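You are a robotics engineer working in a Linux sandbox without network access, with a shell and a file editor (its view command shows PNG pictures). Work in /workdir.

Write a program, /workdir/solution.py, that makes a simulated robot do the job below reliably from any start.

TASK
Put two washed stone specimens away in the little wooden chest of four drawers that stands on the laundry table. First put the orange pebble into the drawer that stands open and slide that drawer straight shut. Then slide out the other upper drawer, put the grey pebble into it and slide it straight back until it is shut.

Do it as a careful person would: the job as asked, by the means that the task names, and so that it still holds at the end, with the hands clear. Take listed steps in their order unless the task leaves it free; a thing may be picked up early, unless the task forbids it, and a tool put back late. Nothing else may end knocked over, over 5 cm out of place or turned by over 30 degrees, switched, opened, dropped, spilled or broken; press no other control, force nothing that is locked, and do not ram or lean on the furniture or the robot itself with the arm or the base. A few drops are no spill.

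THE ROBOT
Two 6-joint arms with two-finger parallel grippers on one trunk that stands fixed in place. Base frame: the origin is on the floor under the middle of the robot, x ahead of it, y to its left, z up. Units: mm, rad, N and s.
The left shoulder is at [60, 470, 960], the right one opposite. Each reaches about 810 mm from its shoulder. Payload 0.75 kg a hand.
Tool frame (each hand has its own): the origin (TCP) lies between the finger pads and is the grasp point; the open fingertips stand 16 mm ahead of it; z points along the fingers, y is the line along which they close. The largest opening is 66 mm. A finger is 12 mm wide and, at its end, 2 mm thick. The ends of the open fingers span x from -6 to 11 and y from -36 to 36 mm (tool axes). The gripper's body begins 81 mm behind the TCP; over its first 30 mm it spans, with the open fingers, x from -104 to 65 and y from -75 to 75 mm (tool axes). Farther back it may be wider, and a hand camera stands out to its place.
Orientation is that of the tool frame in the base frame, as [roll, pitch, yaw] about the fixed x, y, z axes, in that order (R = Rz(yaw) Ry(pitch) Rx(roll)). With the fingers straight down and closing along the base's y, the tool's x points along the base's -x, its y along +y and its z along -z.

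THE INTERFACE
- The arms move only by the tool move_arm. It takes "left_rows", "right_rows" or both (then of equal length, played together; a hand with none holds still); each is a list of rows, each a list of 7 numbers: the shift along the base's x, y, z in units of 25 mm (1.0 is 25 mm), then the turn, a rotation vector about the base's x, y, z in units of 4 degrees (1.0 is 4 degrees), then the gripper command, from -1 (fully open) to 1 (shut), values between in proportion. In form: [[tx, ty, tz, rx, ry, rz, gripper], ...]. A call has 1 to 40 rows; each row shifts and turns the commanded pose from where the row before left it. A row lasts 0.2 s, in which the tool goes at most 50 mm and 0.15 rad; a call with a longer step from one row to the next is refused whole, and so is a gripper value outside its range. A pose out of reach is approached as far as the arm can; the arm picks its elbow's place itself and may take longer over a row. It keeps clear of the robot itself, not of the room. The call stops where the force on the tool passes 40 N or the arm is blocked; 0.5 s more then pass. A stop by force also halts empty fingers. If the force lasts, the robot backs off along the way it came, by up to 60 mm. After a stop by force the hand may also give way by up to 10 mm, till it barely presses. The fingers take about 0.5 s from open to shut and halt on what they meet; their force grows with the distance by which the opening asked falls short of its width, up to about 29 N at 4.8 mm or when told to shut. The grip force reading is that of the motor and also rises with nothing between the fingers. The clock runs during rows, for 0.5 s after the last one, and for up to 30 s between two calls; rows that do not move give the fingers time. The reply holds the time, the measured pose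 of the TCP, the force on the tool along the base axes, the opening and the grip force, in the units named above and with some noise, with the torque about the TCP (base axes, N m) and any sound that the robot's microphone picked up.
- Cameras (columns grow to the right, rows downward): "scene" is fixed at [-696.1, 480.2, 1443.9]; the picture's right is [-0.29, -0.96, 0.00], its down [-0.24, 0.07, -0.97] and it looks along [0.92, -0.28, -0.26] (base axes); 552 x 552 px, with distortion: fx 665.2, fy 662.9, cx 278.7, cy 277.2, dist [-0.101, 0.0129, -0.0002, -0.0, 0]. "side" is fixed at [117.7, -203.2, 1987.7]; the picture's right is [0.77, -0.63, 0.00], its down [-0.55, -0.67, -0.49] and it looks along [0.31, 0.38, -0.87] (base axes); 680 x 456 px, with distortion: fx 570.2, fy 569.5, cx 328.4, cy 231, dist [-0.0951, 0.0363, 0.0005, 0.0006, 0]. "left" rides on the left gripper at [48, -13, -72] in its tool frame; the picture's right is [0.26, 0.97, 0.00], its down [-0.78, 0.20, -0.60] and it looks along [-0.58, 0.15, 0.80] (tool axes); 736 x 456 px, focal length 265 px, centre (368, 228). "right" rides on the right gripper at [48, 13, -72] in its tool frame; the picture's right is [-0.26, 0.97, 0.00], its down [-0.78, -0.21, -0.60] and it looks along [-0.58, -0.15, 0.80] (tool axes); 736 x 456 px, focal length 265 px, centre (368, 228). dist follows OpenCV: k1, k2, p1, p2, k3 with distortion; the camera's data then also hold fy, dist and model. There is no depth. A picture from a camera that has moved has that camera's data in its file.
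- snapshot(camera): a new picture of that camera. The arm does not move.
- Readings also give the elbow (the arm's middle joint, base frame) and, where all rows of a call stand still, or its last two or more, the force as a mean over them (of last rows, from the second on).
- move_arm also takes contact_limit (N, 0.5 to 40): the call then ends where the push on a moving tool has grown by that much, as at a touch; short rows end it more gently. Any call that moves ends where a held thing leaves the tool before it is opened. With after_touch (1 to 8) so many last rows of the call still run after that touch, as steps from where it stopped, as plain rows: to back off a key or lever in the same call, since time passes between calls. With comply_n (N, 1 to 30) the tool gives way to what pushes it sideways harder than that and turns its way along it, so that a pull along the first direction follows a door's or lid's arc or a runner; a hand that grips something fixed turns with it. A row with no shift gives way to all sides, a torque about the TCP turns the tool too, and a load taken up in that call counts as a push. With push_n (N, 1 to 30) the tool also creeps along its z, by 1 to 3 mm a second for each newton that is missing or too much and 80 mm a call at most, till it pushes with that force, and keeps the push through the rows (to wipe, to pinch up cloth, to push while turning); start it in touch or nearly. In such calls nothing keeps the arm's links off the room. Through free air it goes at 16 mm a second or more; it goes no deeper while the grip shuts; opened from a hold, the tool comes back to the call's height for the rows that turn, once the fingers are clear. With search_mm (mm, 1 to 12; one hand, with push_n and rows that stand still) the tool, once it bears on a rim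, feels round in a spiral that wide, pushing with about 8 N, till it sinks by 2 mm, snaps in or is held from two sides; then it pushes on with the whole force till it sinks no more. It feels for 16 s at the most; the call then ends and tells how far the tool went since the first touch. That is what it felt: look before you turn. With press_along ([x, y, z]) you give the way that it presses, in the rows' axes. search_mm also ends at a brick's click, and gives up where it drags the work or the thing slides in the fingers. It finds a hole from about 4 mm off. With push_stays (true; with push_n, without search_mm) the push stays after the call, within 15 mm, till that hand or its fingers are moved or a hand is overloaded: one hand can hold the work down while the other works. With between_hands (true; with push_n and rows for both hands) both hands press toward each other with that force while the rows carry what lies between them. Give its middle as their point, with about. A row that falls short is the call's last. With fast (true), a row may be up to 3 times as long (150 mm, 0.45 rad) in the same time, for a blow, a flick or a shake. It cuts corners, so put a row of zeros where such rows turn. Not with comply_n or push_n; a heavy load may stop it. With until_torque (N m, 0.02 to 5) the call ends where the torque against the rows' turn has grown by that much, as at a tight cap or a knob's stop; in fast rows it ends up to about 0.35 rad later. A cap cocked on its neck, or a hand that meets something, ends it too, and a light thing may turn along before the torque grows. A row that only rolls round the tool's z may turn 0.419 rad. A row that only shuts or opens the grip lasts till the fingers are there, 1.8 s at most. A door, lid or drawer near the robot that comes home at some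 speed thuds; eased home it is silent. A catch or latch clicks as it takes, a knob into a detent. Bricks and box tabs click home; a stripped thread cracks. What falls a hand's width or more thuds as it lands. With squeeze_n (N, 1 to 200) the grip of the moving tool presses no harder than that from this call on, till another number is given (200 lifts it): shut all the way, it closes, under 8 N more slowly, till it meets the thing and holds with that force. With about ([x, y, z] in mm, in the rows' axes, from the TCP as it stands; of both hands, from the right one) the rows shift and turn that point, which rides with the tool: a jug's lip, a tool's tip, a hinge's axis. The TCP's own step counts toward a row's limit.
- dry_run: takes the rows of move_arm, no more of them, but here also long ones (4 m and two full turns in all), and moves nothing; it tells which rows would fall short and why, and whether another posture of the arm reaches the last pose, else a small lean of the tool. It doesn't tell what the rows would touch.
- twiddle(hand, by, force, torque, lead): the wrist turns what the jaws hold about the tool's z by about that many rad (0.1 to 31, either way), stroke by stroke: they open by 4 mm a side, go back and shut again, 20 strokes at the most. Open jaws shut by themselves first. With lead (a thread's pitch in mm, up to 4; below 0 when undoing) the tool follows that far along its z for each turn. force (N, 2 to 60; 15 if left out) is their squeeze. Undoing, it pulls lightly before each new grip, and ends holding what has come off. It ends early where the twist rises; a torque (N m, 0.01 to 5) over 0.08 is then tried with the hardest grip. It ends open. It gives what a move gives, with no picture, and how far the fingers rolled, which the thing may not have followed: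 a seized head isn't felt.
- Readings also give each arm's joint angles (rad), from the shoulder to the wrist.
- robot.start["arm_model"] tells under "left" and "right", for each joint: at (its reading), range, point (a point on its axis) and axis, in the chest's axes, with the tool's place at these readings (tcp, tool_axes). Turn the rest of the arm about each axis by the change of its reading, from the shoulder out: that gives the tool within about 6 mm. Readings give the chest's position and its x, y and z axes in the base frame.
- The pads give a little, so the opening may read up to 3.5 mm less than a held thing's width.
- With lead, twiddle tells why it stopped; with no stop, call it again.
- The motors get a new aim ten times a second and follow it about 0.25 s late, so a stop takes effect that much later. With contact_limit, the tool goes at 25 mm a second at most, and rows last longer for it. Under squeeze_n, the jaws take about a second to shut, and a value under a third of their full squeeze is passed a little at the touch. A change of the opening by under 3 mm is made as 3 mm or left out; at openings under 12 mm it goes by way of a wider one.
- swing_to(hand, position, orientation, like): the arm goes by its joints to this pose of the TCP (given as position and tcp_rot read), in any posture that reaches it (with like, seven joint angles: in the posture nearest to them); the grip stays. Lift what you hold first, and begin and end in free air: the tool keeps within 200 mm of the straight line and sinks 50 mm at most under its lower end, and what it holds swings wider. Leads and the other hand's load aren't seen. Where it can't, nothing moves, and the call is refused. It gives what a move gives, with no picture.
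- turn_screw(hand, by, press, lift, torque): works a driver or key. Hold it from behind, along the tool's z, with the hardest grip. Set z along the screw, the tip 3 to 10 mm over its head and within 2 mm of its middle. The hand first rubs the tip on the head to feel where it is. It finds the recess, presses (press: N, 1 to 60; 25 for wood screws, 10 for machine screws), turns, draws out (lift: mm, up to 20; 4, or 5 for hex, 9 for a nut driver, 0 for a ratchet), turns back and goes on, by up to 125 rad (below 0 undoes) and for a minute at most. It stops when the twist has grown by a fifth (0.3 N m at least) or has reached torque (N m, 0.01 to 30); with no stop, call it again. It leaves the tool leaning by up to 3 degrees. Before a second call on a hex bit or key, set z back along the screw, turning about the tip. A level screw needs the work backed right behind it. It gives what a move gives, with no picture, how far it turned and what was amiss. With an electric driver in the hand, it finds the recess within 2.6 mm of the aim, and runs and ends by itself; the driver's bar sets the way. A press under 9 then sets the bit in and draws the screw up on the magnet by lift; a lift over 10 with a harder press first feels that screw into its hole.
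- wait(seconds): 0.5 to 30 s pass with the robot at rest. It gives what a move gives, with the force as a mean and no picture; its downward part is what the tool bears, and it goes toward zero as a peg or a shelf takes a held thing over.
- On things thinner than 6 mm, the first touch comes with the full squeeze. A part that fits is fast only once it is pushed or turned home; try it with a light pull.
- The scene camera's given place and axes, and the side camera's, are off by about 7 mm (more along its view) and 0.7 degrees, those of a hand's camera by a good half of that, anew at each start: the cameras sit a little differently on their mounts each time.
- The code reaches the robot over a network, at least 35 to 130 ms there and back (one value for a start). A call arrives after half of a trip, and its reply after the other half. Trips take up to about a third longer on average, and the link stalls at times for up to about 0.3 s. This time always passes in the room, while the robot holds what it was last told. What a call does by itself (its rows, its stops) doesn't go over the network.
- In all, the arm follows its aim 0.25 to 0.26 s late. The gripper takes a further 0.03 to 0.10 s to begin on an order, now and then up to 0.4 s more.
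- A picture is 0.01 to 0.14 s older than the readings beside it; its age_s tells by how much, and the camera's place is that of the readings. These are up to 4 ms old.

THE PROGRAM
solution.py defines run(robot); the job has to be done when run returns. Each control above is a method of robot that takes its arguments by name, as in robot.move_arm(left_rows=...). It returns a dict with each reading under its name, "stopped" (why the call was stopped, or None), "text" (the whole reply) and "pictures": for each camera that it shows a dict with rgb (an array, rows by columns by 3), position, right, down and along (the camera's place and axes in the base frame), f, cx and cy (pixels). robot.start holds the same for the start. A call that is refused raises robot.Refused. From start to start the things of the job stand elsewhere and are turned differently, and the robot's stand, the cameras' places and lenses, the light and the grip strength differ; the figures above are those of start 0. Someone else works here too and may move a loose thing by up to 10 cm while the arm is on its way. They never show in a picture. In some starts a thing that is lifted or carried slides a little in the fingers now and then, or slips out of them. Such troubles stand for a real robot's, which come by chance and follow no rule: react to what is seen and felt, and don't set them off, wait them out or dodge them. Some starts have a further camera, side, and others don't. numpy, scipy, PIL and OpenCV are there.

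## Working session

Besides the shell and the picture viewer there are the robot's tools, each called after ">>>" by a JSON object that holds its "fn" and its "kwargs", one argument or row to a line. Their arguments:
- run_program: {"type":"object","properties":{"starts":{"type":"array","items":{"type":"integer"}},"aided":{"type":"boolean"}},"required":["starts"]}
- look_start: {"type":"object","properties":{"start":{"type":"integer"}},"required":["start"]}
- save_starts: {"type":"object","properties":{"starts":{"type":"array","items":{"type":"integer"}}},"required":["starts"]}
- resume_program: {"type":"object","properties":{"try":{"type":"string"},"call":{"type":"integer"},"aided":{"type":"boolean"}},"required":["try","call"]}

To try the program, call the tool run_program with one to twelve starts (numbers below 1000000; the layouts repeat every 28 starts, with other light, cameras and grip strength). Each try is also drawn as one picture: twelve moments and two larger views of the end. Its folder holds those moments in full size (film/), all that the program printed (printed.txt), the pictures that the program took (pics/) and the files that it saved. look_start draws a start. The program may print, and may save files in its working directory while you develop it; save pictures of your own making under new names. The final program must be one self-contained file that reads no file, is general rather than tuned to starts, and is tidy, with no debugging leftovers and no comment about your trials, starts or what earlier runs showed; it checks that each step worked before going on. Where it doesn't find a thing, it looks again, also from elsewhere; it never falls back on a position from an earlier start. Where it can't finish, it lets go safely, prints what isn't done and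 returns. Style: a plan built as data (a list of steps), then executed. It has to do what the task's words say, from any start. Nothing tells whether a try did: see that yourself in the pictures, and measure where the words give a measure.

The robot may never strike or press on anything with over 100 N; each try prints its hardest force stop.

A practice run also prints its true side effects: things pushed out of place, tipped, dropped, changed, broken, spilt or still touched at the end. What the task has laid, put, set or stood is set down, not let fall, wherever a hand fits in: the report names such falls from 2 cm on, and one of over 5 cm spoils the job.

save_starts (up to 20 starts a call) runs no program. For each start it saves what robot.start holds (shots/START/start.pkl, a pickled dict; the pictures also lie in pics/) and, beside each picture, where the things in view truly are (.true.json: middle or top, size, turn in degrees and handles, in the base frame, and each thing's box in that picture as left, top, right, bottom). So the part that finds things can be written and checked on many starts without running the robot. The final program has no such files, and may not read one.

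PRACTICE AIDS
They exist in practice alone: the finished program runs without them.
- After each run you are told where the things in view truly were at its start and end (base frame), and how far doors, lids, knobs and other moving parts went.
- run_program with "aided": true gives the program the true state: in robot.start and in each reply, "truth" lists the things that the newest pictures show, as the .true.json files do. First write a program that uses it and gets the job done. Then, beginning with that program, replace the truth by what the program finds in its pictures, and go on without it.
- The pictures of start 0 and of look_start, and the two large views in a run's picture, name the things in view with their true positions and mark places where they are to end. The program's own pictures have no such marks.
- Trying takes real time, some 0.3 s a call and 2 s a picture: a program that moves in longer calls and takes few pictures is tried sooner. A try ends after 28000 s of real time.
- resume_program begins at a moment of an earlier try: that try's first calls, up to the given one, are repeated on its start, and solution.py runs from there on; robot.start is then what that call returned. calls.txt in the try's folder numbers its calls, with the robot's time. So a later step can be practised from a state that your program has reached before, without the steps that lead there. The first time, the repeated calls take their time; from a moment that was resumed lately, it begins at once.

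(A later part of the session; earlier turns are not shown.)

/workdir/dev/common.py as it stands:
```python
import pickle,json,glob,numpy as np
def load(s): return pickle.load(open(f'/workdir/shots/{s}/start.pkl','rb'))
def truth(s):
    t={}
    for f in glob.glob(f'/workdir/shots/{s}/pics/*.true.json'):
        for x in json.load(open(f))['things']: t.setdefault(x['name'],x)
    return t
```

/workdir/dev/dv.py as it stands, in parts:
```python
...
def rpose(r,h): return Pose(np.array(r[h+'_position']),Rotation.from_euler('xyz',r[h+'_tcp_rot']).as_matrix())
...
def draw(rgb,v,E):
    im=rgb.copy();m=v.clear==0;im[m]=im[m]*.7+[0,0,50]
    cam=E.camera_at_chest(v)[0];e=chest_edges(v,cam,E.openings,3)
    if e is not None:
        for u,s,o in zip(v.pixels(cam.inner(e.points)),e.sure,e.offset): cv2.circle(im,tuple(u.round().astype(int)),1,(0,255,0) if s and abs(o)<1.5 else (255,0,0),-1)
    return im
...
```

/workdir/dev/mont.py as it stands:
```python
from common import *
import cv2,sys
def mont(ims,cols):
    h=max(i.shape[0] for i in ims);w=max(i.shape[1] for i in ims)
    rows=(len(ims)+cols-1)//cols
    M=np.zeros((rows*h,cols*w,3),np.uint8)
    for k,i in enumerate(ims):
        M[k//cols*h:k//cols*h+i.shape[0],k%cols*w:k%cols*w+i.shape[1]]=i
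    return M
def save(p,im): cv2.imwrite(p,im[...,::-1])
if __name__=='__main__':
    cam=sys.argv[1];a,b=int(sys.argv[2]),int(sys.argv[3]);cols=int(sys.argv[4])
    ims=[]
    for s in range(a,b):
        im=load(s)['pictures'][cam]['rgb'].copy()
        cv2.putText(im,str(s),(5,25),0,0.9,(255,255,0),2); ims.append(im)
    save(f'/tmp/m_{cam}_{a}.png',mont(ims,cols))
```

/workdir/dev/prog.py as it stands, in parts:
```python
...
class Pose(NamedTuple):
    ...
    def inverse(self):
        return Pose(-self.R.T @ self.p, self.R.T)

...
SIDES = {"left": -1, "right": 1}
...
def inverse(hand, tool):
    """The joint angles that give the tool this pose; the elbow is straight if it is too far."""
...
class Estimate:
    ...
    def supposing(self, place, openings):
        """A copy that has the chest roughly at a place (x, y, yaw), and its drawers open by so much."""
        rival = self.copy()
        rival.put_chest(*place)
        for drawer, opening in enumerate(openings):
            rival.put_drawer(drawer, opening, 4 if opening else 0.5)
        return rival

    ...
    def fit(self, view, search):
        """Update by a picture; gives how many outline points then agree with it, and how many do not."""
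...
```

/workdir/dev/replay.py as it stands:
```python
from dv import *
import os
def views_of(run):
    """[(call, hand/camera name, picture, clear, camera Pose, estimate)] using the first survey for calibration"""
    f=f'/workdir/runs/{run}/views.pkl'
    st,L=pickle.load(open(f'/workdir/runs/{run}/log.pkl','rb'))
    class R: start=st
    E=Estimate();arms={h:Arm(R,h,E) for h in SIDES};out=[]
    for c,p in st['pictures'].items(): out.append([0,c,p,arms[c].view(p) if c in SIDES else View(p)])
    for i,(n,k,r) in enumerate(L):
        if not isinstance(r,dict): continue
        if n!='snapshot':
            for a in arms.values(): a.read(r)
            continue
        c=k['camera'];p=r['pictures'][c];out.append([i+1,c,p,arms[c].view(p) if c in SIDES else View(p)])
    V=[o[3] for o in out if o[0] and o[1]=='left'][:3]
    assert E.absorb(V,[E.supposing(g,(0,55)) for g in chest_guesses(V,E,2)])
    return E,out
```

>>> {"fn": "run_program", "kwargs": {
  "starts": [69,71,77,62]
}}

```text
start 69: the program ran to its end; ended at 233 s after 134 calls; force stops 0; side effects: none; picture: runs/011_start69/film.png
truly, at the start (base frame, mm): agate pebble middle [361.0, -184.0, 910.0], turned 145.0 degrees; upper right drawer of the little chest top [603.0, 166.0, 980.0], turned -90.0 degrees; little chest upper right drawer middle [602.0, 166.0, 1001.0], slid to 55.0 (shut 0.0, open 55.0); little chest upper left drawer middle [657.0, 273.0, 1001.0], slid to 0.0 (shut 0.0, open 55.0); granite pebble middle [541.0, 250.0, 915.0], turned -113.0 degrees; upper left drawer of the little chest top [658.0, 273.0, 980.0], turned -90.0 degrees; spray bottle trigger middle [400.0, -303.0, 1125.0], turned to -0.0 degrees (shut 0.0, open 20.0); spray bottle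 middle [400.0, -340.0, 1035.0], turned -90.0 degrees; mussel shell middle [539.0, -185.0, 910.0], turned -90.0 degrees
truly, at the end (base frame, mm): agate pebble middle [634.0, 168.0, 990.0], turned -148.0 degrees; upper right drawer of the little chest top [638.0, 175.0, 980.0], turned -81.0 degrees; little chest upper right drawer middle [637.0, 175.0, 1001.0], slid to 0.0 (shut 0.0, open 55.0); little chest upper left drawer middle [621.0, 281.0, 1001.0], slid to -0.0 (shut 0.0, open 55.0); granite pebble middle [541.0, 250.0, 915.0], turned -113.0 degrees; upper left drawer of the little chest top [621.0, 281.0, 980.0], turned -81.0 degrees; spray bottle trigger middle [400.0, -303.0, 1125.0], turned to -0.0 degrees (shut 0.0, open 20.0); spray bottle middle [400.0, -340.0, 1035.0], turned -90.0 degrees; mussel shell middle [539.0, -185.0, 910.0], turned -90.0 degrees
truly, parts that move: little chest upper right drawer slides from 0 (shut) to 55 (open) mm: 55 at the start, -0 to 55 on the way, 0 at the end; little chest upper left drawer slides from 0 (shut) to 55 (open) mm: 0 at the start, 0 to 0.1 on the way, -0 at the end; spray bottle trigger turns from 0 (shut) to 20 (open) degrees: -0 at the start, -0 to -0 on the way, -0 at the end; little chest lower left drawer slides from 0 (shut) to 55 (open) mm: 0 at the start, 0 to 0 on the way, 0 at the end; little chest lower right drawer slides from 0 (shut) to 55 (open) mm: 0 at the start, 0 to 0 on the way, 0 at the end; laundry table left drawer slides from 0 (shut) to 270 (open) mm: 0 at the start, 0 to 0 on the way, 0 at the end; laundry table right drawer slides from 0 (shut) to 270 (open) mm: 0 at the start, 0 to 0 on the way, 0 at the end; iron heat dial turns from 0 (shut) to 270 (open) degrees: 0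 at the start, 0 to 0 on the way, 0 at the end
slide out the other upper drawer: the chest was lost from sight
slide out the other upper drawer: the chest was lost from sight
slide out the other upper drawer: the chest was lost from sight
slide out the other upper drawer: the chest was lost from sight
slide out the other upper drawer: the fingers do not hold the knob
Not done: slide out the other upper drawer; put the grey pebble into it; slide it shut
real 648 s

start 71: the program ran to its end; ended at 309 s after 144 calls; force stops 0; side effects: none; picture: runs/011_start71/film.png
truly, at the start (base frame, mm): agate pebble middle [475.0, -195.0, 910.0], turned -14.0 degrees; upper right drawer of the little chest top [553.0, 16.0, 980.0], turned -90.0 degrees; little chest upper right drawer middle [552.0, 16.0, 1001.0], slid to 55.0 (shut 0.0, open 55.0); little chest upper left drawer middle [607.0, 123.0, 1001.0], slid to 0.0 (shut 0.0, open 55.0); granite pebble middle [336.0, -23.0, 915.0], turned -22.0 degrees; upper left drawer of the little chest top [608.0, 123.0, 980.0], turned -90.0 degrees; spray bottle trigger middle [350.0, -453.0, 1125.0], turned to -0.0 degrees (shut 0.0, open 20.0); spray bottle middle [350.0, -490.0, 1035.0], turned -90.0 degrees; fuse box cover middle [330.0, 584.0, 1357.0], turned to -0.0 degrees (shut 0.0, open 100.0); fuse box main breaker middle [214.0, 600.0, 1381.0], turned to 28.0 degrees (shut -28.0, open 28.0); mussel shell middle [489.0, -319.0, 910.0], turned -90.0 degrees; iron heat dial middle [650.0, -365.0, 979.0], turned to 0.0 degrees (shut 0.0, open 270.0); laundry table left drawer middle [416.0, 282.0, 798.0], slid to 0.0 (shut 0.0, open 270.0); iron middle [650.0, -350.0, 976.0], turned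 -90.0 degrees
truly, at the end (base frame, mm): agate pebble middle [625.0, 31.0, 990.0], turned 1.0 degrees; upper right drawer of the little chest top [611.0, 14.0, 980.0], turned -90.0 degrees; little chest upper right drawer middle [610.0, 14.0, 1001.0], slid to 0.0 (shut 0.0, open 55.0); little chest upper left drawer middle [611.0, 121.0, 1001.0], slid to 0.1 (shut 0.0, open 55.0); granite pebble middle [620.0, 119.0, 994.0], turned 15.0 degrees; upper left drawer of the little chest top [611.0, 121.0, 980.0], turned -90.0 degrees; spray bottle trigger middle [350.0, -453.0, 1125.0], turned to -0.0 degrees (shut 0.0, open 20.0); fuse box cover middle [330.0, 584.0, 1357.0], turned to -0.0 degrees (shut 0.0, open 100.0); spray bottle middle [350.0, -490.0, 1035.0], turned -90.0 degrees; mussel shell middle [489.0, -319.0, 910.0], turned -90.0 degrees
truly, parts that move: little chest upper right drawer slides from 0 (shut) to 55 (open) mm: 55 at the start, -0 to 55 on the way, 0 at the end; little chest upper left drawer slides from 0 (shut) to 55 (open) mm: 0 at the start, 0 to 55 on the way, 0.1 at the end; spray bottle trigger turns from 0 (shut) to 20 (open) degrees: -0 at the start, -0 to -0 on the way, -0 at the end; fuse box cover turns from 0 (shut) to 100 (open) degrees: -0 at the start, -0 to -0 on the way, -0 at the end; fuse box main breaker turns from -28 (shut) to 28 (open) degrees: 28 at the start, 28 to 28 on the way, 28 at the end; iron heat dial turns from 0 (shut) to 270 (open) degrees: 0 at the start, 0 to 0 on the way, 0 at the end; laundry table left drawer slides from 0 (shut) to 270 (open) mm: 0 at the start, 0 to 0 on the way, 0 at the end; little chest lower left drawer slides from 0 (shut) to 55 (open) mm: 0 at the start, 0 to 0 on the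 way, 0 at the end
Done: both pebbles are in their drawers, and the drawers are shut.
real 832 s

start 77: the program ran to its end; ended at 288 s after 129 calls; force stops 4, the hardest at 42 N; side effects: desk stone is still touched; picture: runs/011_start77/film.png
truly, at the start (base frame, mm): agate pebble middle [365.0, 9.0, 910.0], turned -150.0 degrees; upper right drawer of the little chest top [603.0, -34.0, 980.0], turned -90.0 degrees; little chest upper right drawer middle [602.0, -34.0, 1001.0], slid to 55.0 (shut 0.0, open 55.0); little chest upper left drawer middle [657.0, 73.0, 1001.0], slid to 0.0 (shut 0.0, open 55.0); granite pebble middle [450.0, 123.0, 915.0], turned -141.0 degrees; upper left drawer of the little chest top [658.0, 73.0, 980.0], turned -90.0 degrees; spray bottle trigger middle [400.0, -503.0, 1125.0], turned to -0.0 degrees (shut 0.0, open 20.0); spray bottle middle [400.0, -540.0, 1035.0], turned -90.0 degrees; fuse box cover middle [380.0, 534.0, 1357.0], turned to -0.0 degrees (shut 0.0, open 100.0); fuse box oven breaker middle [470.0, 555.0, 1379.0], turned to 28.0 degrees (shut -28.0, open 28.0); iron heat dial middle [700.0, -415.0, 979.0], turned to 0.0 degrees (shut 0.0, open 270.0)
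truly, at the end (base frame, mm): agate pebble middle [263.0, -400.0, 1242.0], turned -153.0 degrees; upper right drawer of the little chest top [603.0, -34.0, 980.0], turned -90.0 degrees; little chest upper right drawer middle [602.0, -34.0, 1001.0], slid to 55.0 (shut 0.0, open 55.0); little chest upper left drawer middle [657.0, 73.0, 1001.0], slid to 0.0 (shut 0.0, open 55.0); granite pebble middle [450.0, 123.0, 915.0], turned -141.0 degrees; fuse box cover middle [380.0, 526.0, 1362.0], turned to 7.5 degrees (shut 0.0, open 100.0); spray bottle trigger middle [400.0, -503.0, 1125.0], turned to -0.0 degrees (shut 0.0, open 20.0); fuse box oven breaker middle [470.0, 555.0, 1379.0], turned to 28.0 degrees (shut -28.0, open 28.0); spray bottle middle [400.0, -540.0, 1035.0], turned -90.0 degrees
truly, parts that move: little chest upper right drawer slides from 0 (shut) to 55 (open) mm: 55 at the start, 55 to 55 on the way, 55 at the end; little chest upper left drawer slides from 0 (shut) to 55 (open) mm: 0 at the start, 0 to 0 on the way, 0 at the end; spray bottle trigger turns from 0 (shut) to 20 (open) degrees: -0 at the start, -0 to -0 on the way, -0 at the end; fuse box cover turns from 0 (shut) to 100 (open) degrees: -0 at the start, -0 to 7.5 on the way, 7.5 at the end; fuse box oven breaker turns from -28 (shut) to 28 (open) degrees: 28 at the start, 28 to 28 on the way, 28 at the end; iron heat dial turns from 0 (shut) to 270 (open) degrees: 0 at the start, 0 to 0 on the way, 0 at the end; little chest lower left drawer slides from 0 (shut) to 55 (open) mm: 0 at the start, 0 to 0 on the way, 0 at the end; little chest lower right drawer slides from 0 (shut) to 55 (open) mm: 0 at the start, 0 to 0 on the way, 0 at the end
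  STOP call 4 stopped in row 5 (left hand): the force on the tool passed its limit at 42 N (the readings are from after the stop); the commanded pose is now the mea
find the chest and its open drawer: the left arm stopped: stopped in row 5 (left hand): the force on the tool passed its limit at 42 N (the readings are from after the stop); the commanded pose is now the measured one
  STOP call 39 stopped in row 8 (right hand): the held thing left the tool; the commanded pose is now the measured one
put the orange pebble into the open drawer: the right arm stopped: stopped in row 8 (right hand): the held thing left the tool; the commanded pose is now the measured one
put the orange pebble into the open drawer: the right hand does not get to where it is sent
  STOP call 87 stopped in row 1 (right hand): the force on the tool passed its limit at 40 N (the readings are from after the stop); the commanded pose is now the me
put the orange pebble into the open drawer: the right arm stopped: stopped in row 1 (right hand): the force on the tool passed its limit at 40 N (the readings are from after the stop); the commanded pose is now the measured one
  STOP call 105 stopped in row 11 (right hand): the held thing left the tool; the commanded pose is now the measured one
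put the orange pebble into the open drawer: the orange pebble slipped out
  STOP call 126 stopped in row 3 (right hand): the force on the tool passed its limit at 40 N (the readings are from after the stop); the commanded pose is now the me
put the orange pebble into the open drawer: the right arm stopped: stopped in row 3 (right hand): the force on the tool passed its limit at 40 N (the readings are from after the stop); the commanded pose is now the measured one
  STOP call 128 stopped in row 5 (right hand): the force on the tool passed its limit at 40 N (the readings are from after the stop); the commanded pose is now the me
Not done: put the orange pebble into the open drawer; slide that drawer shut; see that the grey pebble is out of the other drawer's way; slide out the other upper drawer; put the grey pebble into it; slide it shut
real 762 s

start 62: the program ran to its end; ended at 296 s after 149 calls; force stops 0; side effects: none; picture: runs/011_start62/film.png
truly, at the start (base frame, mm): agate pebble middle [276.0, 73.0, 910.0], turned -32.0 degrees; upper right drawer of the little chest top [553.0, 116.0, 980.0], turned -90.0 degrees; little chest upper right drawer middle [552.0, 116.0, 1001.0], slid to 55.0 (shut 0.0, open 55.0); little chest upper left drawer middle [607.0, 223.0, 1001.0], slid to 0.0 (shut 0.0, open 55.0); granite pebble middle [439.0, 293.0, 915.0], turned 85.0 degrees; upper left drawer of the little chest top [608.0, 223.0, 980.0], turned -90.0 degrees; spray bottle trigger middle [350.0, -353.0, 1125.0], turned to -0.0 degrees (shut 0.0, open 20.0); spray bottle middle [350.0, -390.0, 1035.0], turned -90.0 degrees; laundry table left drawer middle [416.0, 382.0, 798.0], slid to 0.0 (shut 0.0, open 270.0); iron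 heat dial middle [650.0, -265.0, 979.0], turned to 0.0 degrees (shut 0.0, open 270.0)
truly, at the end (base frame, mm): agate pebble middle [627.0, 113.0, 990.0], turned -31.0 degrees; upper right drawer of the little chest top [610.0, 117.0, 980.0], turned -89.0 degrees; little chest upper right drawer middle [610.0, 117.0, 1001.0], slid to 0.0 (shut 0.0, open 55.0); little chest upper left drawer middle [608.0, 224.0, 1001.0], slid to -0.0 (shut 0.0, open 55.0); granite pebble middle [602.0, 226.0, 994.0], turned 162.0 degrees; upper left drawer of the little chest top [609.0, 224.0, 980.0], turned -89.0 degrees; spray bottle trigger middle [350.0, -353.0, 1125.0], turned to -0.0 degrees (shut 0.0, open 20.0); spray bottle middle [350.0, -390.0, 1035.0], turned -90.0 degrees
truly, parts that move: little chest upper right drawer slides from 0 (shut) to 55 (open) mm: 55 at the start, -0 to 55 on the way, 0 at the end; little chest upper left drawer slides from 0 (shut) to 55 (open) mm: 0 at the start, 0 to 55 on the way, -0 at the end; spray bottle trigger turns from 0 (shut) to 20 (open) degrees: -0 at the start, -0 to -0 on the way, -0 at the end; laundry table left drawer slides from 0 (shut) to 270 (open) mm: 0 at the start, 0 to 0 on the way, 0 at the end; iron heat dial turns from 0 (shut) to 270 (open) degrees: 0 at the start, 0 to 0 on the way, 0 at the end; little chest lower left drawer slides from 0 (shut) to 55 (open) mm: 0 at the start, 0 to 0 on the way, 0 at the end; little chest lower right drawer slides from 0 (shut) to 55 (open) mm: 0 at the start, 0 to 0 on the way, 0 at the end; laundry table right drawer slides from 0 (shut) to 270 (open) mm: 0 at the start, 0 to 0 on the way, 0 at the end
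slide that drawer shut: the chest was lost from sight
Done: both pebbles are in their drawers, and the drawers are shut.
real 817 s
```

```bash
cd /workdir && cut -c1-165 runs/011_start77/trace.txt | grep -v "absorb True\|plan_grasp" | head -90; head -8 runs/011_start77/calls.txt | cut -c1-200
```

```text
[  0     0s] > survey_chest 
[  0     0s]  > find_chest  left [4..(35 0)]
[  4     3s]  ! find_chest  left [4..(35 0)] Trouble('the left arm stopped: stopped in row 5 (left hand): the force on the tool passed its limit at 42 N (the reading
[  4     3s] ! survey_chest  Trouble('the left arm stopped: stopped in row 5 (left hand): the force on the tool passed its limit at 42 N (the readings are from after
[  4     3s] > recover 
[  5     4s] < recover  => None chest [622.  26. 900.] yaw 0.0 o [0. 0.]
[  5     4s] > survey_chest 
[  5     4s]  > find_chest  left [4..(35 0)]
[ 13    13s]   - lock_chest  (view view view) [4..(35 0)] => True chest [621.9  20.1 900.5] yaw 0.1 o [-0.2 55. ]
[ 13    13s]  < find_chest  left [4..(35 0)] => None chest [621.9  20.1 900.5] yaw 0.1 o [-0.2 55. ]
[ 13    13s] < survey_chest  => None chest [621.9  20.1 900.5] yaw 0.1 o [-0.2 55. ]
[ 13    13s] EMPTY look
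[ 17    24s] - lies_in  left orange pebble 1 => True chest [621.8  20.8 900.4] yaw 0.2 o [-0.4 54.8]
[ 17    24s] > stow  orange pebble open
[ 17    24s]  > find_pebble  orange pebble
[ 19    32s]   - spot  view orange pebble 0.3 => stone[364.6  11.3 910.4][20.  31.3 35.9]s0.95 
[ 19    32s]  < find_pebble  orange pebble => stone[364.6  11.3 910.4][20.  31.3 35.9]s0.95 chest [621.8  20.8 900.4] yaw 0.2 o [-0.4 54.8]
[ 19    32s]  > pick  orange pebble stone[364.6  11.3 910.4][20.  31.3 35.9]s0.95 (right)
[ 22    45s]   - follow right free lag [ 0.7 -3.7  0.5  0.  -0.3 -0.3] w 66.0 F [-15.4, -13.5, -10.4] q2 0.84
[ 28    53s]   - follow right free lag [-0.9 -0.3 -0.   0.3 -0.1  0.5] w 58.1 F [-8.1, -12.9, -2.3] q2 0.51
[ 29    53s]   - spot  view orange pebble 0.1 => stone[365.6   5.9 911.2][20.  30.3 35.7]s0.93 
[ 31    56s]   - spot  view orange pebble 0.1 => stone[364.9   6.  911.2][20. 31. 36.]s0.93 
[ 37    64s]   - open_to right 0 => None lag [-1.4 -1.6 -2.7 -0.6  0.2 -0.2] w 29.6 F [6.1, 10.6, -3.6] q2 0.87
[ 38    67s]  < pick  orange pebble stone[364.6  11.3 910.4][20.  31.3 35.9]s0.95 (right) => right chest [619.9  16.9 901.2] yaw -0.0 o [-0.4 54.9]
[ 38    67s]  > lower_into  right 1
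[ 39    70s]  ! lower_into  right 1 Trouble('the right arm stopped: stopped in row 8 (right hand): the held thing left the tool; the commanded pose is now the measur
[ 39    70s] ! stow  orange pebble open Trouble('the right arm stopped: stopped in row 8 (right hand): the held thing left the tool; the commanded pose is now the me
[ 39    70s] > recover 
[ 40    70s] < recover  => None chest [619.9  16.9 901.2] yaw -0.0 o [-0.4 54.9]
[ 40    70s] > stow  orange pebble open
[ 40    70s]  > find_pebble  orange pebble
[ 43    83s]   - spot  view orange pebble 0.3 => stone[460.1  12.7 911.2][20.  34.8 37.2]s0.96 
[ 43    83s]  < find_pebble  orange pebble => stone[460.1  12.7 911.2][20.  34.8 37.2]s0.96 chest [619.9  16.9 901.2] yaw -0.0 o [-0.4 54.9]
[ 43    83s]  > pick  orange pebble stone[460.1  12.7 911.2][20.  34.8 37.2]s0.96 (right)
[ 46    95s]   - spot  view orange pebble 0.1 => stone[462.7  13.9 911.2][20.  32.6 37.5]s0.94 
[ 48    98s]   - spot  view orange pebble 0.1 => stone[461.6  12.6 911.2][20.  31.3 37.7]s0.82 
[ 51   103s]   - open_to right 0 => None lag [-1.1 -1.1  0.3 -0.2  0.1  0. ] w 30.3 F [-5.9, -9.8, -0.1] q2 0.77
[ 52   106s]  < pick  orange pebble stone[460.1  12.7 911.2][20.  34.8 37.2]s0.96 (right) => right chest [619.9  16.9 901.2] yaw -0.0 o [-0.4 54.9]
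[ 52   106s]  > lower_into  right 1
[ 54   109s]   - check_chest  right => None chest [619.7  17.  901.2] yaw -0.0 o [-0.4 54.9]
[ 54   109s]   - descent right fall 39
[ 55   111s]   - follow right free lag [ 0.8  1.8  1.4 -0.1 -0.1  0.3] w 30.3 F [-22.8, -21.9, -8.5] q2 0.57
[ 56   111s]   - check_chest  right => None chest [619.3  17.  901.4] yaw 0.1 o [-0.5 54.9]
[ 56   111s]   - descent right fall 39
[ 59   115s]   - follow right free lag [ 1.5  1.1  5.   0.6 -0.6 -0.1] w 30.3 F [3.8, 5.7, 7.9] q2 0.57
[ 60   116s]  ! lower_into  right 1 Trouble('the right hand does not get to where it is sent')
[ 60   116s] ! stow  orange pebble open Trouble('the right hand does not get to where it is sent')
[ 60   116s] > recover 
[ 61   117s]  > set_down  right pose[459.8  11.6 921.1]t20
[ 63   125s]   - follow right free lag [-0.8  0.3  0.3  0.3 -0.4 -0.2] w 29.9 F [-5.2, -6.1, 3.9] q2 0.76
[ 64   126s]   - open_to right 49.9 => None lag [-1.3  0.7  2.8  0.6 -0.2  0. ] w 49.6 F [8.8, 12.1, 10.8] q2 0.76
[ 65   130s]  < set_down  right pose[459.8  11.6 921.1]t20 => None chest [619.3  17.  901.4] yaw 0.1 o [-0.5 54.9]
[ 65   130s] < recover  => None chest [619.3  17.  901.4] yaw 0.1 o [-0.5 54.9]
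[ 65   130s] > stow  orange pebble open
[ 65   130s]  > find_pebble  orange pebble
[ 68   142s]   - spot  view orange pebble 0.3 => stone[460.2   9.1 911.4][20.  33.6 40.1]s0.93 
[ 68   142s]  < find_pebble  orange pebble => stone[460.2   9.1 911.4][20.  33.6 40.1]s0.93 chest [619.3  17.  901.4] yaw 0.1 o [-0.5 54.9]
[ 68   142s]  > pick  orange pebble stone[460.2   9.1 911.4][20.  33.6 40.1]s0.93 (right)
[ 70   154s]   - follow right free lag [-0.  -4.4 -1.4  0.1  0.3  0.1] w 58.1 F [-21.2, -20.5, -8.2] q2 0.77
[ 71   154s]   - spot  view orange pebble 0.1 => stone[463.3  10.5 911.4][20.  32.6 37.2]s0.95 
[ 73   158s]   - spot  view orange pebble 0.1 => stone[462.7   9.5 911.4][20.  32.1 37.7]s0.83 
[ 74   160s]   - follow right free lag [ 1.3 -3.1 -2.4 -0.1 -0.2 -0.7] w 58.1 F [-18.6, -22.9, -2.9] q2 0.77
[ 79   166s]   - open_to right 0 => None lag [-1.3 -0.7 -0.4 -0.1  0.3  0. ] w 30.3 F [7.4, 9.0, 7.1] q2 0.79
[ 80   169s]  < pick  orange pebble stone[460.2   9.1 911.4][20.  33.6 40.1]s0.93 (right) => right chest [619.3  17.  901.4] yaw 0.1 o [-0.5 54.9]
[ 80   169s]  > lower_into  right 1
[ 82   172s]   - check_chest  right => None chest [619.6  16.8 901.4] yaw 0.1 o [-0.5 54.9]
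[ 82   172s]   - descent right fall 39
[ 84   174s]   - check_chest  right => None chest [619.4  16.9 901.5] yaw 0.1 o [-0.5 54.9]
[ 84   174s]   - descent right fall 39
[ 87   177s]  ! lower_into  right 1 Trouble('the right arm stopped: stopped in row 1 (right hand): the force on the tool passed its limit at 40 N (the readings are f
[ 87   177s] ! stow  orange pebble open Trouble('the right arm stopped: stopped in row 1 (right hand): the force on the tool passed its limit at 40 N (the readings a
[ 87   177s] > recover 
[ 88   178s]  > set_down  right pose[461.    8.5 921.3]t20
[ 90   188s]   - follow right free lag [ 0.5  0.3 -2.8 -0.6  0.5  0.1] w 30.3 F [-15.5, -20.7, -6.2] q2 0.77
[ 92   194s]   - open_to right 50.3 => None lag [ 0.9  0.7  2.8  0.3 -0.4  0.1] w 50.0 F [-11.1, -13.1, 1.5] q2 0.80
[ 93   197s]  < set_down  right pose[461.    8.5 921.3]t20 => None chest [619.4  16.9 901.5] yaw 0.1 o [-0.5 54.9]
[ 93   197s] < recover  => None chest [619.4  16.9 901.5] yaw 0.1 o [-0.5 54.9]
[ 93   197s] > stow  orange pebble open
[ 93   197s]  > find_pebble  orange pebble
[ 96   209s]   - spot  view orange pebble 0.3 => stone[458.7   5.  911.5][20.  33.8 40.4]s0.92 
[ 96   209s]  < find_pebble  orange pebble => stone[458.7   5.  911.5][20.  33.8 40.4]s0.92 chest [619.4  16.9 901.5] yaw 0.1 o [-0.5 54.9]
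[ 96   209s]  > pick  orange pebble stone[458.7   5.  911.5][20.  33.8 40.4]s0.92 (right)
[ 99   221s]   - spot  view orange pebble 0.1 => stone[461.3   7.7 911.5][20.  32.5 37.4]s0.95 
[101   225s]   - spot  view orange pebble 0.1 => stone[461.    6.  911.5][20.  33.  37.8]s0.82 
[104   230s]   - open_to right 0 => None lag [-2.  -0.4  0.2 -0.2  0.4 -0. ] w 29.9 F [-10.9, -14.7, 0.4] q2 0.84
[106   235s]   - follow right free lag [ -0.4  -0.1 -17.8  -1.6   1.1  -0.1] w 0.0 F [-5.0, -6.8, -9.7] q2 0.79
[106   235s]  ! pick  orange pebble stone[458.7   5.  911.5][20.  33.8 40.4]s0.92 (right) Trouble('the orange pebble slipped out')
[106   235s] ! stow  orange pebble open Trouble('the orange pebble slipped out')
[106   235s] > recover 
[107   236s] < recover  => None chest [619.4  16.9 901.5] yaw 0.1 o [-0.5 54.9]
1 0.2 s snapshot
2 0.3 s snapshot
3 1.2 s swing_to
4 2.7 s move_arm
5 3.5 s swing_to
6 3.5 s snapshot
7 3.6 s snapshot
8 7.7 s move_arm
```

View /workdir/runs/011_start77/film.png

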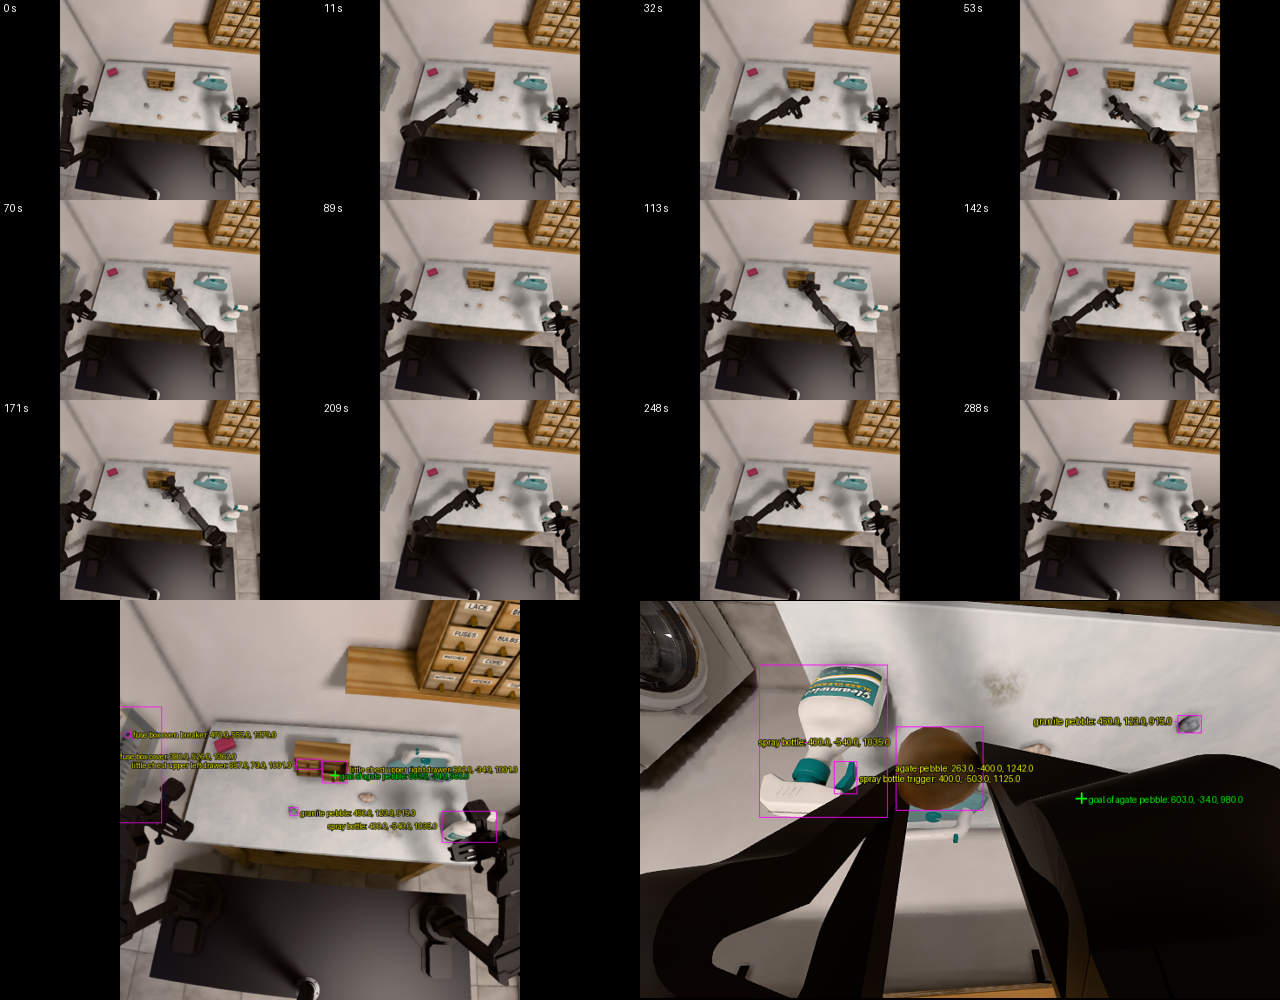

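```bash
cd /workdir && cut -c1-150 runs/011_start69/trace.txt | grep -v "plan_grasp\|plan_press\|recover\|check_chest" | awk '/> shut/{p=1} p' | sed 's/ => None//; s/ *absorb/ ab/' | grep -v "^.*! slide" | head -48; echo; cut -c1-150 runs/011_start62/trace.txt | grep -B7 "! slide" | head -9
```

```text
[ 40    84s] > shut  open
[ 40    84s]  > slide  left arr 1 0 18
[ 43    96s] ab True 1 (189, 34)
[ 45    98s] ab True 1 (176, 43)
[ 51   107s]   - open_to left 0 lag [ 0.4 -0.9  1.5 -0.3 -0.2 -0.1] w 11.0 F [-5.2, 2.8, 1.5] q2 1.50
[ 52   110s]   - follow left touch lag [ -1.2   0.3 -16.3   1.    1.6   0.4] w 11.0 F [-13.2, 8.4, 7.9] q2 1.46
[ 53   110s] ab True 1 (183, 95)
[ 53   110s]   - track_drawer  left 1 [ 582.   163.8 1009.4] => True chest [626.  217.9 899.8] yaw -0.0 o [-0.2 35.4]
[ 54   112s]   - follow left touch lag [ -0.9   0.4 -16.1   0.9   1.6   0.4] w 11.0 F [-13.6, 9.2, 7.2] q2 1.37
[ 55   112s] ab True 1 (220, 72)
[ 55   112s]   - track_drawer  left 1 [ 600.9  163.7 1009.2] => True chest [626.3 217.5 899.8] yaw 0.3 o [-0.2 21.3]
[ 56   114s]   - follow left touch lag [ -1.5   0.1 -16.    0.8   1.6   0.4] w 11.0 F [-14.0, 7.8, 8.5] q2 1.32
[ 57   114s] ab True 1 (211, 56)
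[ 57   114s]   - track_drawer  left 1 [ 613.6  164.  1009.1] => True chest [626.  217.4 899.7] yaw 0.3 o [-0.2  3.1]
[ 58   116s]   - follow left touch lag [ -0.9   1.5 -15.7   1.    1.5   0.5] w 11.0 F [-16.5, 9.6, 6.3] q2 1.29
[ 59   116s] ab True 1 (207, 51)
[ 59   116s]   - track_drawer  left 1 [ 619.   162.5 1008.8] => True chest [627.6 216.3 899.7] yaw 0.5 o [-0.2  0. ]
[ 60   118s]   - follow left touch lag [-0.7 -0.  -0.3  0.4  0.1 -0. ] w 11.0 F [3.8, -5.2, -6.4] q2 1.29
[ 61   120s]   - open_to left 34.0 lag [-0.6  0.  -0.3  0.4  0.2 -0. ] w 34.0 F [1.8, -0.4, 0.2] q2 1.29
[ 63   123s] ab True 1 (224, 68)
[ 63   123s]   - track_drawer  left 1 [ 619.8  162.5 1009. ] => True chest [628.1 216.1 899.7] yaw 0.4 o [-0.2  0. ]
[ 63   123s]  < slide  left arr 1 0 18 => True chest [628.1 216.1 899.7] yaw 0.4 o [-0.2  0. ]
[ 63   123s] < shut  open chest [628.1 216.1 899.7] yaw 0.4 o [-0.2  0. ]
[ 63   123s] > make_room  grey pebble other
[ 63   123s]  > find_pebble  grey pebble
[ 65   128s]   - spot  view grey pebble 0.3 => stone[543.1 247.4 913.7][28.  29.2 34.7]s0.77 
[ 65   128s]  < find_pebble  grey pebble => stone[543.1 247.4 913.7][28.  29.2 34.7]s0.77 chest [628.1 216.1 899.7] yaw 0.4 o [-0.2  0. ]
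[ 65   128s] < make_room  grey pebble other chest [628.1 216.1 899.7] yaw 0.4 o [-0.2  0. ]
[ 65   128s] > slide_out  other
[ 65   128s]  > slide  left arr 0 55.0 20.0
[ 67   132s] ab True 1 (186, 42)
[ 69   135s] ab True 1 (191, 39)
[ 71   139s]   - open_to left 0 lag [-0.7 -0.7 -0.   0.1 -0.3 -0.2] w 11.0 F [-9.0, 2.2, 0.9] q2 1.56
[ 72   142s]   - follow left touch lag [ -3.4  -1.2 -16.2   0.6   1.7   0.2] w 11.0 F [15.1, -5.9, 4.6] q2 1.67
[ 73   142s] ab False 1 (65, 128)
[ 73   142s]   - track_drawer  left 0 [ 602.3  270.5 1007.1] => False chest [627.8 215.8 899.6] yaw 0.4 o [-0.2 -0.1]
[ 74   144s]   - follow left touch lag [-0.1  0.1 -0.4  0.3  0.  -0.1] w 11.0 F [0.3, -0.6, -7.0] q2 1.67
[ 75   146s]   - open_to left 34.0 lag [-0.4 -0.2 -1.1  0.6  0.2 -0.4] w 34.0 F [1.7, -0.6, 1.7] q2 1.67
[ 77   148s] ab True 1 (181, 39)
[ 77   148s]   - track_drawer  left 0 [ 602.4  270.3 1007.5] => True chest [627.8 218.6 899.7] yaw -0.3 o [ 8.3 -0.1]
[ 78   150s] > slide_out  other
[ 78   150s]  > slide  left arr 0 55.0 20.0
[ 80   151s] ab True 1 (197, 40)
[ 82   154s] ab True 1 (180, 40)
[ 85   159s]   - open_to left 0 lag [ 0.  -0.8  0.4 -0.4 -0.2 -0.2] w 11.0 F [-12.7, 7.4, -0.2] q2 1.61
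[ 86   162s]   - follow left touch lag [ -2.8  -1.4 -16.    0.6   1.8   0.2] w 11.0 F [14.5, -4.5, 4.0] q2 1.70
[ 87   162s] ab False 1 (49, 152)
[ 87   162s]   - track_drawer  left 0 [ 596.9  273.8 1006.9] => False chest [627.8 218.5 899.7] yaw -0.3 o [ 7.8 -0.1]

[ 46    96s]   - follow left touch lag [ -0.5   0.5 -16.9   1.    1.7   0.1] w 11.0 F [-14.0, 11.9, 7.7] q2 1.41
[ 47    96s]      absorb False 1 (166, 115)
[ 47    96s]   - track_drawer  left 1 [ 545.1  114.6 1010.1] => False chest [569.5 170.  899.9] yaw -1.1 o [-0.3 33.9]
[ 48    98s]   - follow left touch lag [-0.8  0.3 -0.3  0.5 -0.  -0. ] w 11.0 F [8.3, -10.3, -4.2] q2 1.40
[ 49    99s]   - open_to left 34.0 => None lag [-0.9  0.8 -4.8  0.4  0.9  0.2] w 34.1 F [10.4, -12.0, -2.2] q2 1.41
[ 51   102s]      absorb True 1 (219, 48)
[ 51   102s]   - track_drawer  left 1 [ 545.9  114.2 1010.3] => True chest [570.6 168.5 899.9] yaw -0.2 o [-0.3 12. ]
[ 51   102s]  ! slide  left arr 1 0 18 Trouble('the chest was lost from sight')
```

```bash
cd /workdir/dev && cat > t15.py <<'E'
from replay import *
ims=[]
for run,calls,st in (('011_start69',(69,73,87),(627.8,215.8,.007,0,0)),('011_start62',(47,),(569.5,170,-.01,0,15))):
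    E,O=views_of(run)
    for c,name,p,v in O:
        if c in calls:
            T=E.supposing(st[:3],st[3:]);n=T.fit(v,False);print(run,c,n,T.state[:6],np.degrees(T.state[27:30]))
            ims.append(cv2.resize(draw(np.clip(p['rgb']*1.3,0,255).astype('u1'),v,T),None,fx=.8,fy=.8))
save('out.png',mont(ims,2))
E
python3 t15.py
```

```text
Traceback (most recent call last):
  File "/workdir/dev/t15.py", line 4, in <module>
    E,O=views_of(run)
        ~~~~~~~~^^^^^
  File "/workdir/dev/replay.py", line 17, in views_of
    assert E.absorb(V,[E.supposing(g,(0,55)) for g in chest_guesses(V,E,2)])
                       ~~~~~~~~~~~^^^^^^^^^^
  File "/workdir/dev/prog.py", line 474, in supposing
    rival.put_chest(*place)
    ~~~~~~~~~~~~~~~^^^^^^^^
TypeError: Estimate.put_chest() missing 1 required positional argument: 'yaw'
```

View /workdir/dev/out.png

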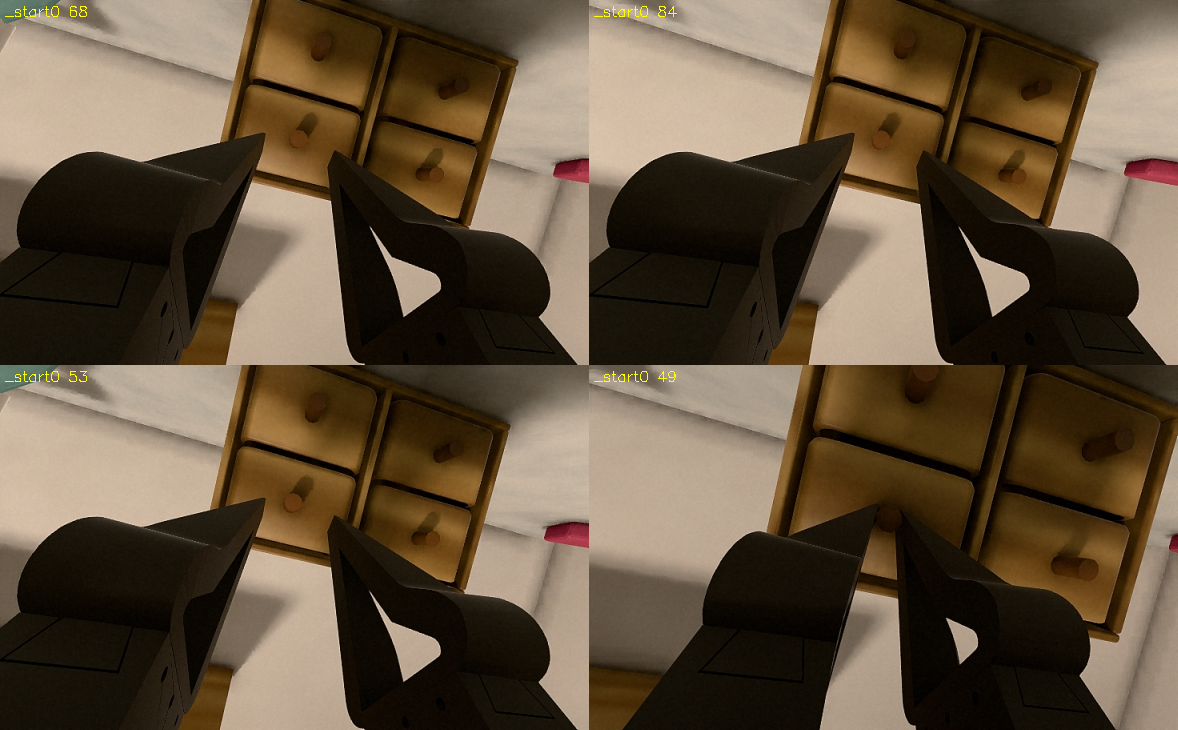

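```bash
cd /workdir/dev && sed -i 's/E.supposing(g,(0,55))/E.supposing((*g,0),(0,55))/' replay.py && python3 t15.py
```

```text
011_start69 69 (165, 69) [625.5 216.  899.8  -0.    0.1  -0. ] [0. 0. 0.]
011_start69 73 (53, 160) [626.9 217.  900.1   0.    0.   -0. ] [ 0. -0. -0.]
011_start69 87 (85, 135) [623.3 219.2 900.   -0.   -0.    0. ] [-0. -0.  0.]
011_start62 47 (159, 121) [569.5 170.3 900.1  -0.   -0.   14.4] [0. 0. 0.]
```

View /workdir/dev/out.png

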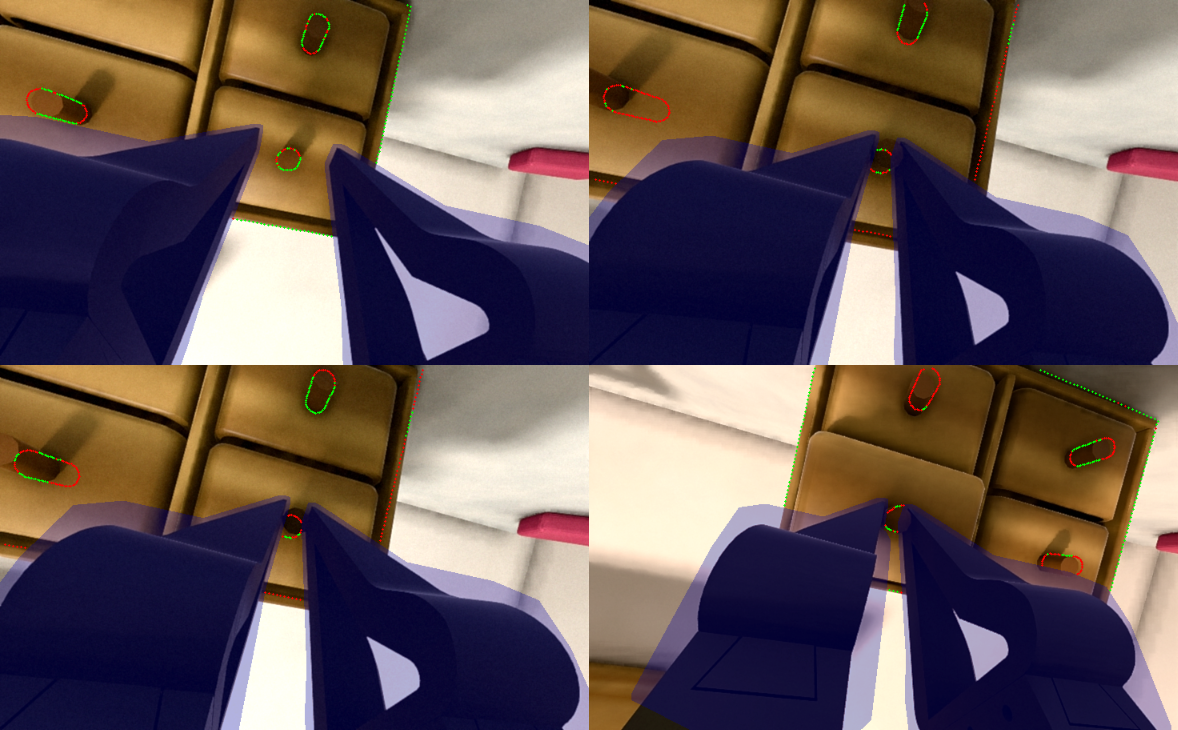

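```bash
cd /workdir
python3 - <<'E'
import sys;sys.path.insert(0,'dev')
from dv import *
t=truth(13);print(t['little chest upper left drawer']);print(truth(0).get('little chest'))
import collections
c=collections.Counter()
for s in range(40):
    d=load(s)
    for h in SIDES: c[h,tuple(np.round(d[h+'_position'],-1)),tuple(np.round(d[h+'_joint angles'],1)[[0,1,3]])]+=1
for k,v in c.items(): print(k[0],np.array(k[1]),np.array(k[2]),v)
# force vs elbow
import glob
for f in sorted(glob.glob('runs/01[01]_*/log.pkl')):
    st,L=pickle.load(open(f,'rb'));out=f[5:-8]
    for h in SIDES:
        v=np.array([(inverse(h,rpose(r,h))[2],np.linalg.norm(r[h+'_ft_force'])) for n,k,r in L if n=='move_arm' and h+'_rows' in k] or [(1,0)])
        out+=' '+h[0]+' '+' '.join('%2.0f'%v[(v[:,0]>a)&(v[:,0]<=b),1].max(initial=0) for a,b in((0,.6),(.6,.7),(.7,.8),(.8,1),(1,3)))
    print(out)
E
```

```text
{'name': 'little chest upper left drawer', 'centre': [657.0, 273.0, 1001.0], 'handles': [[610.0, 273.0, 1011.0]], 'moves': 'slides', 'axis': [-1.0, 0.0, 0.0], 'now': 0.0, 'shut_open': [0.0, 55.0], 'box': [325, 132, 346, 158]}
{'name': 'little chest', 'centre': [613.0, 120.0, 975.0], 'size': [220.0, 85.0, 150.0], 'yaw': -90.0, 'tilt': 0, 'foot_top_z': [900.0, 1050.0], 'box': [368, 169, 482, 299]}
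left [ 270.  230. 1230.] [0.9 0.1 0.9] 3
right [ 300. -470. 1160.] [-0.  -0.3  1.6] 40
left [ 300.  470. 1160.] [-0.  -0.3  1.6] 28
left [ 300.  290. 1230.] [ 0.6 -0.   1. ] 2
left [ 270.  230. 1230.] [0.9 0.  0.9] 1
left [ 260.  240. 1230.] [0.9 0.  1. ] 1
left [ 270.  220. 1230.] [0.9 0.1 0.9] 3
left [ 280.  220. 1230.] [0.9 0.1 0.9] 2
010_start0 l 32 33 32 32 27 r  0 28  0  7 29
010_start1 l 38 31 28 28 28 r 23 30  0 24 25
010_start4 l 35 30 32 32 23 r 27 30 24 35 12
010_start6 l 38 15 34 28 23 r  8  4  0  0  9
011_start62 l 40 35 34  0 25 r 28 29 12 34 13
011_start69 l 36  0 33 31 26 r  0  0  0  0  0
011_start71 l 37 32 35 31 27 r 37 33 13 26 29
011_start77 l  0 29 27 24 21 r 39 34 36 31 17
```

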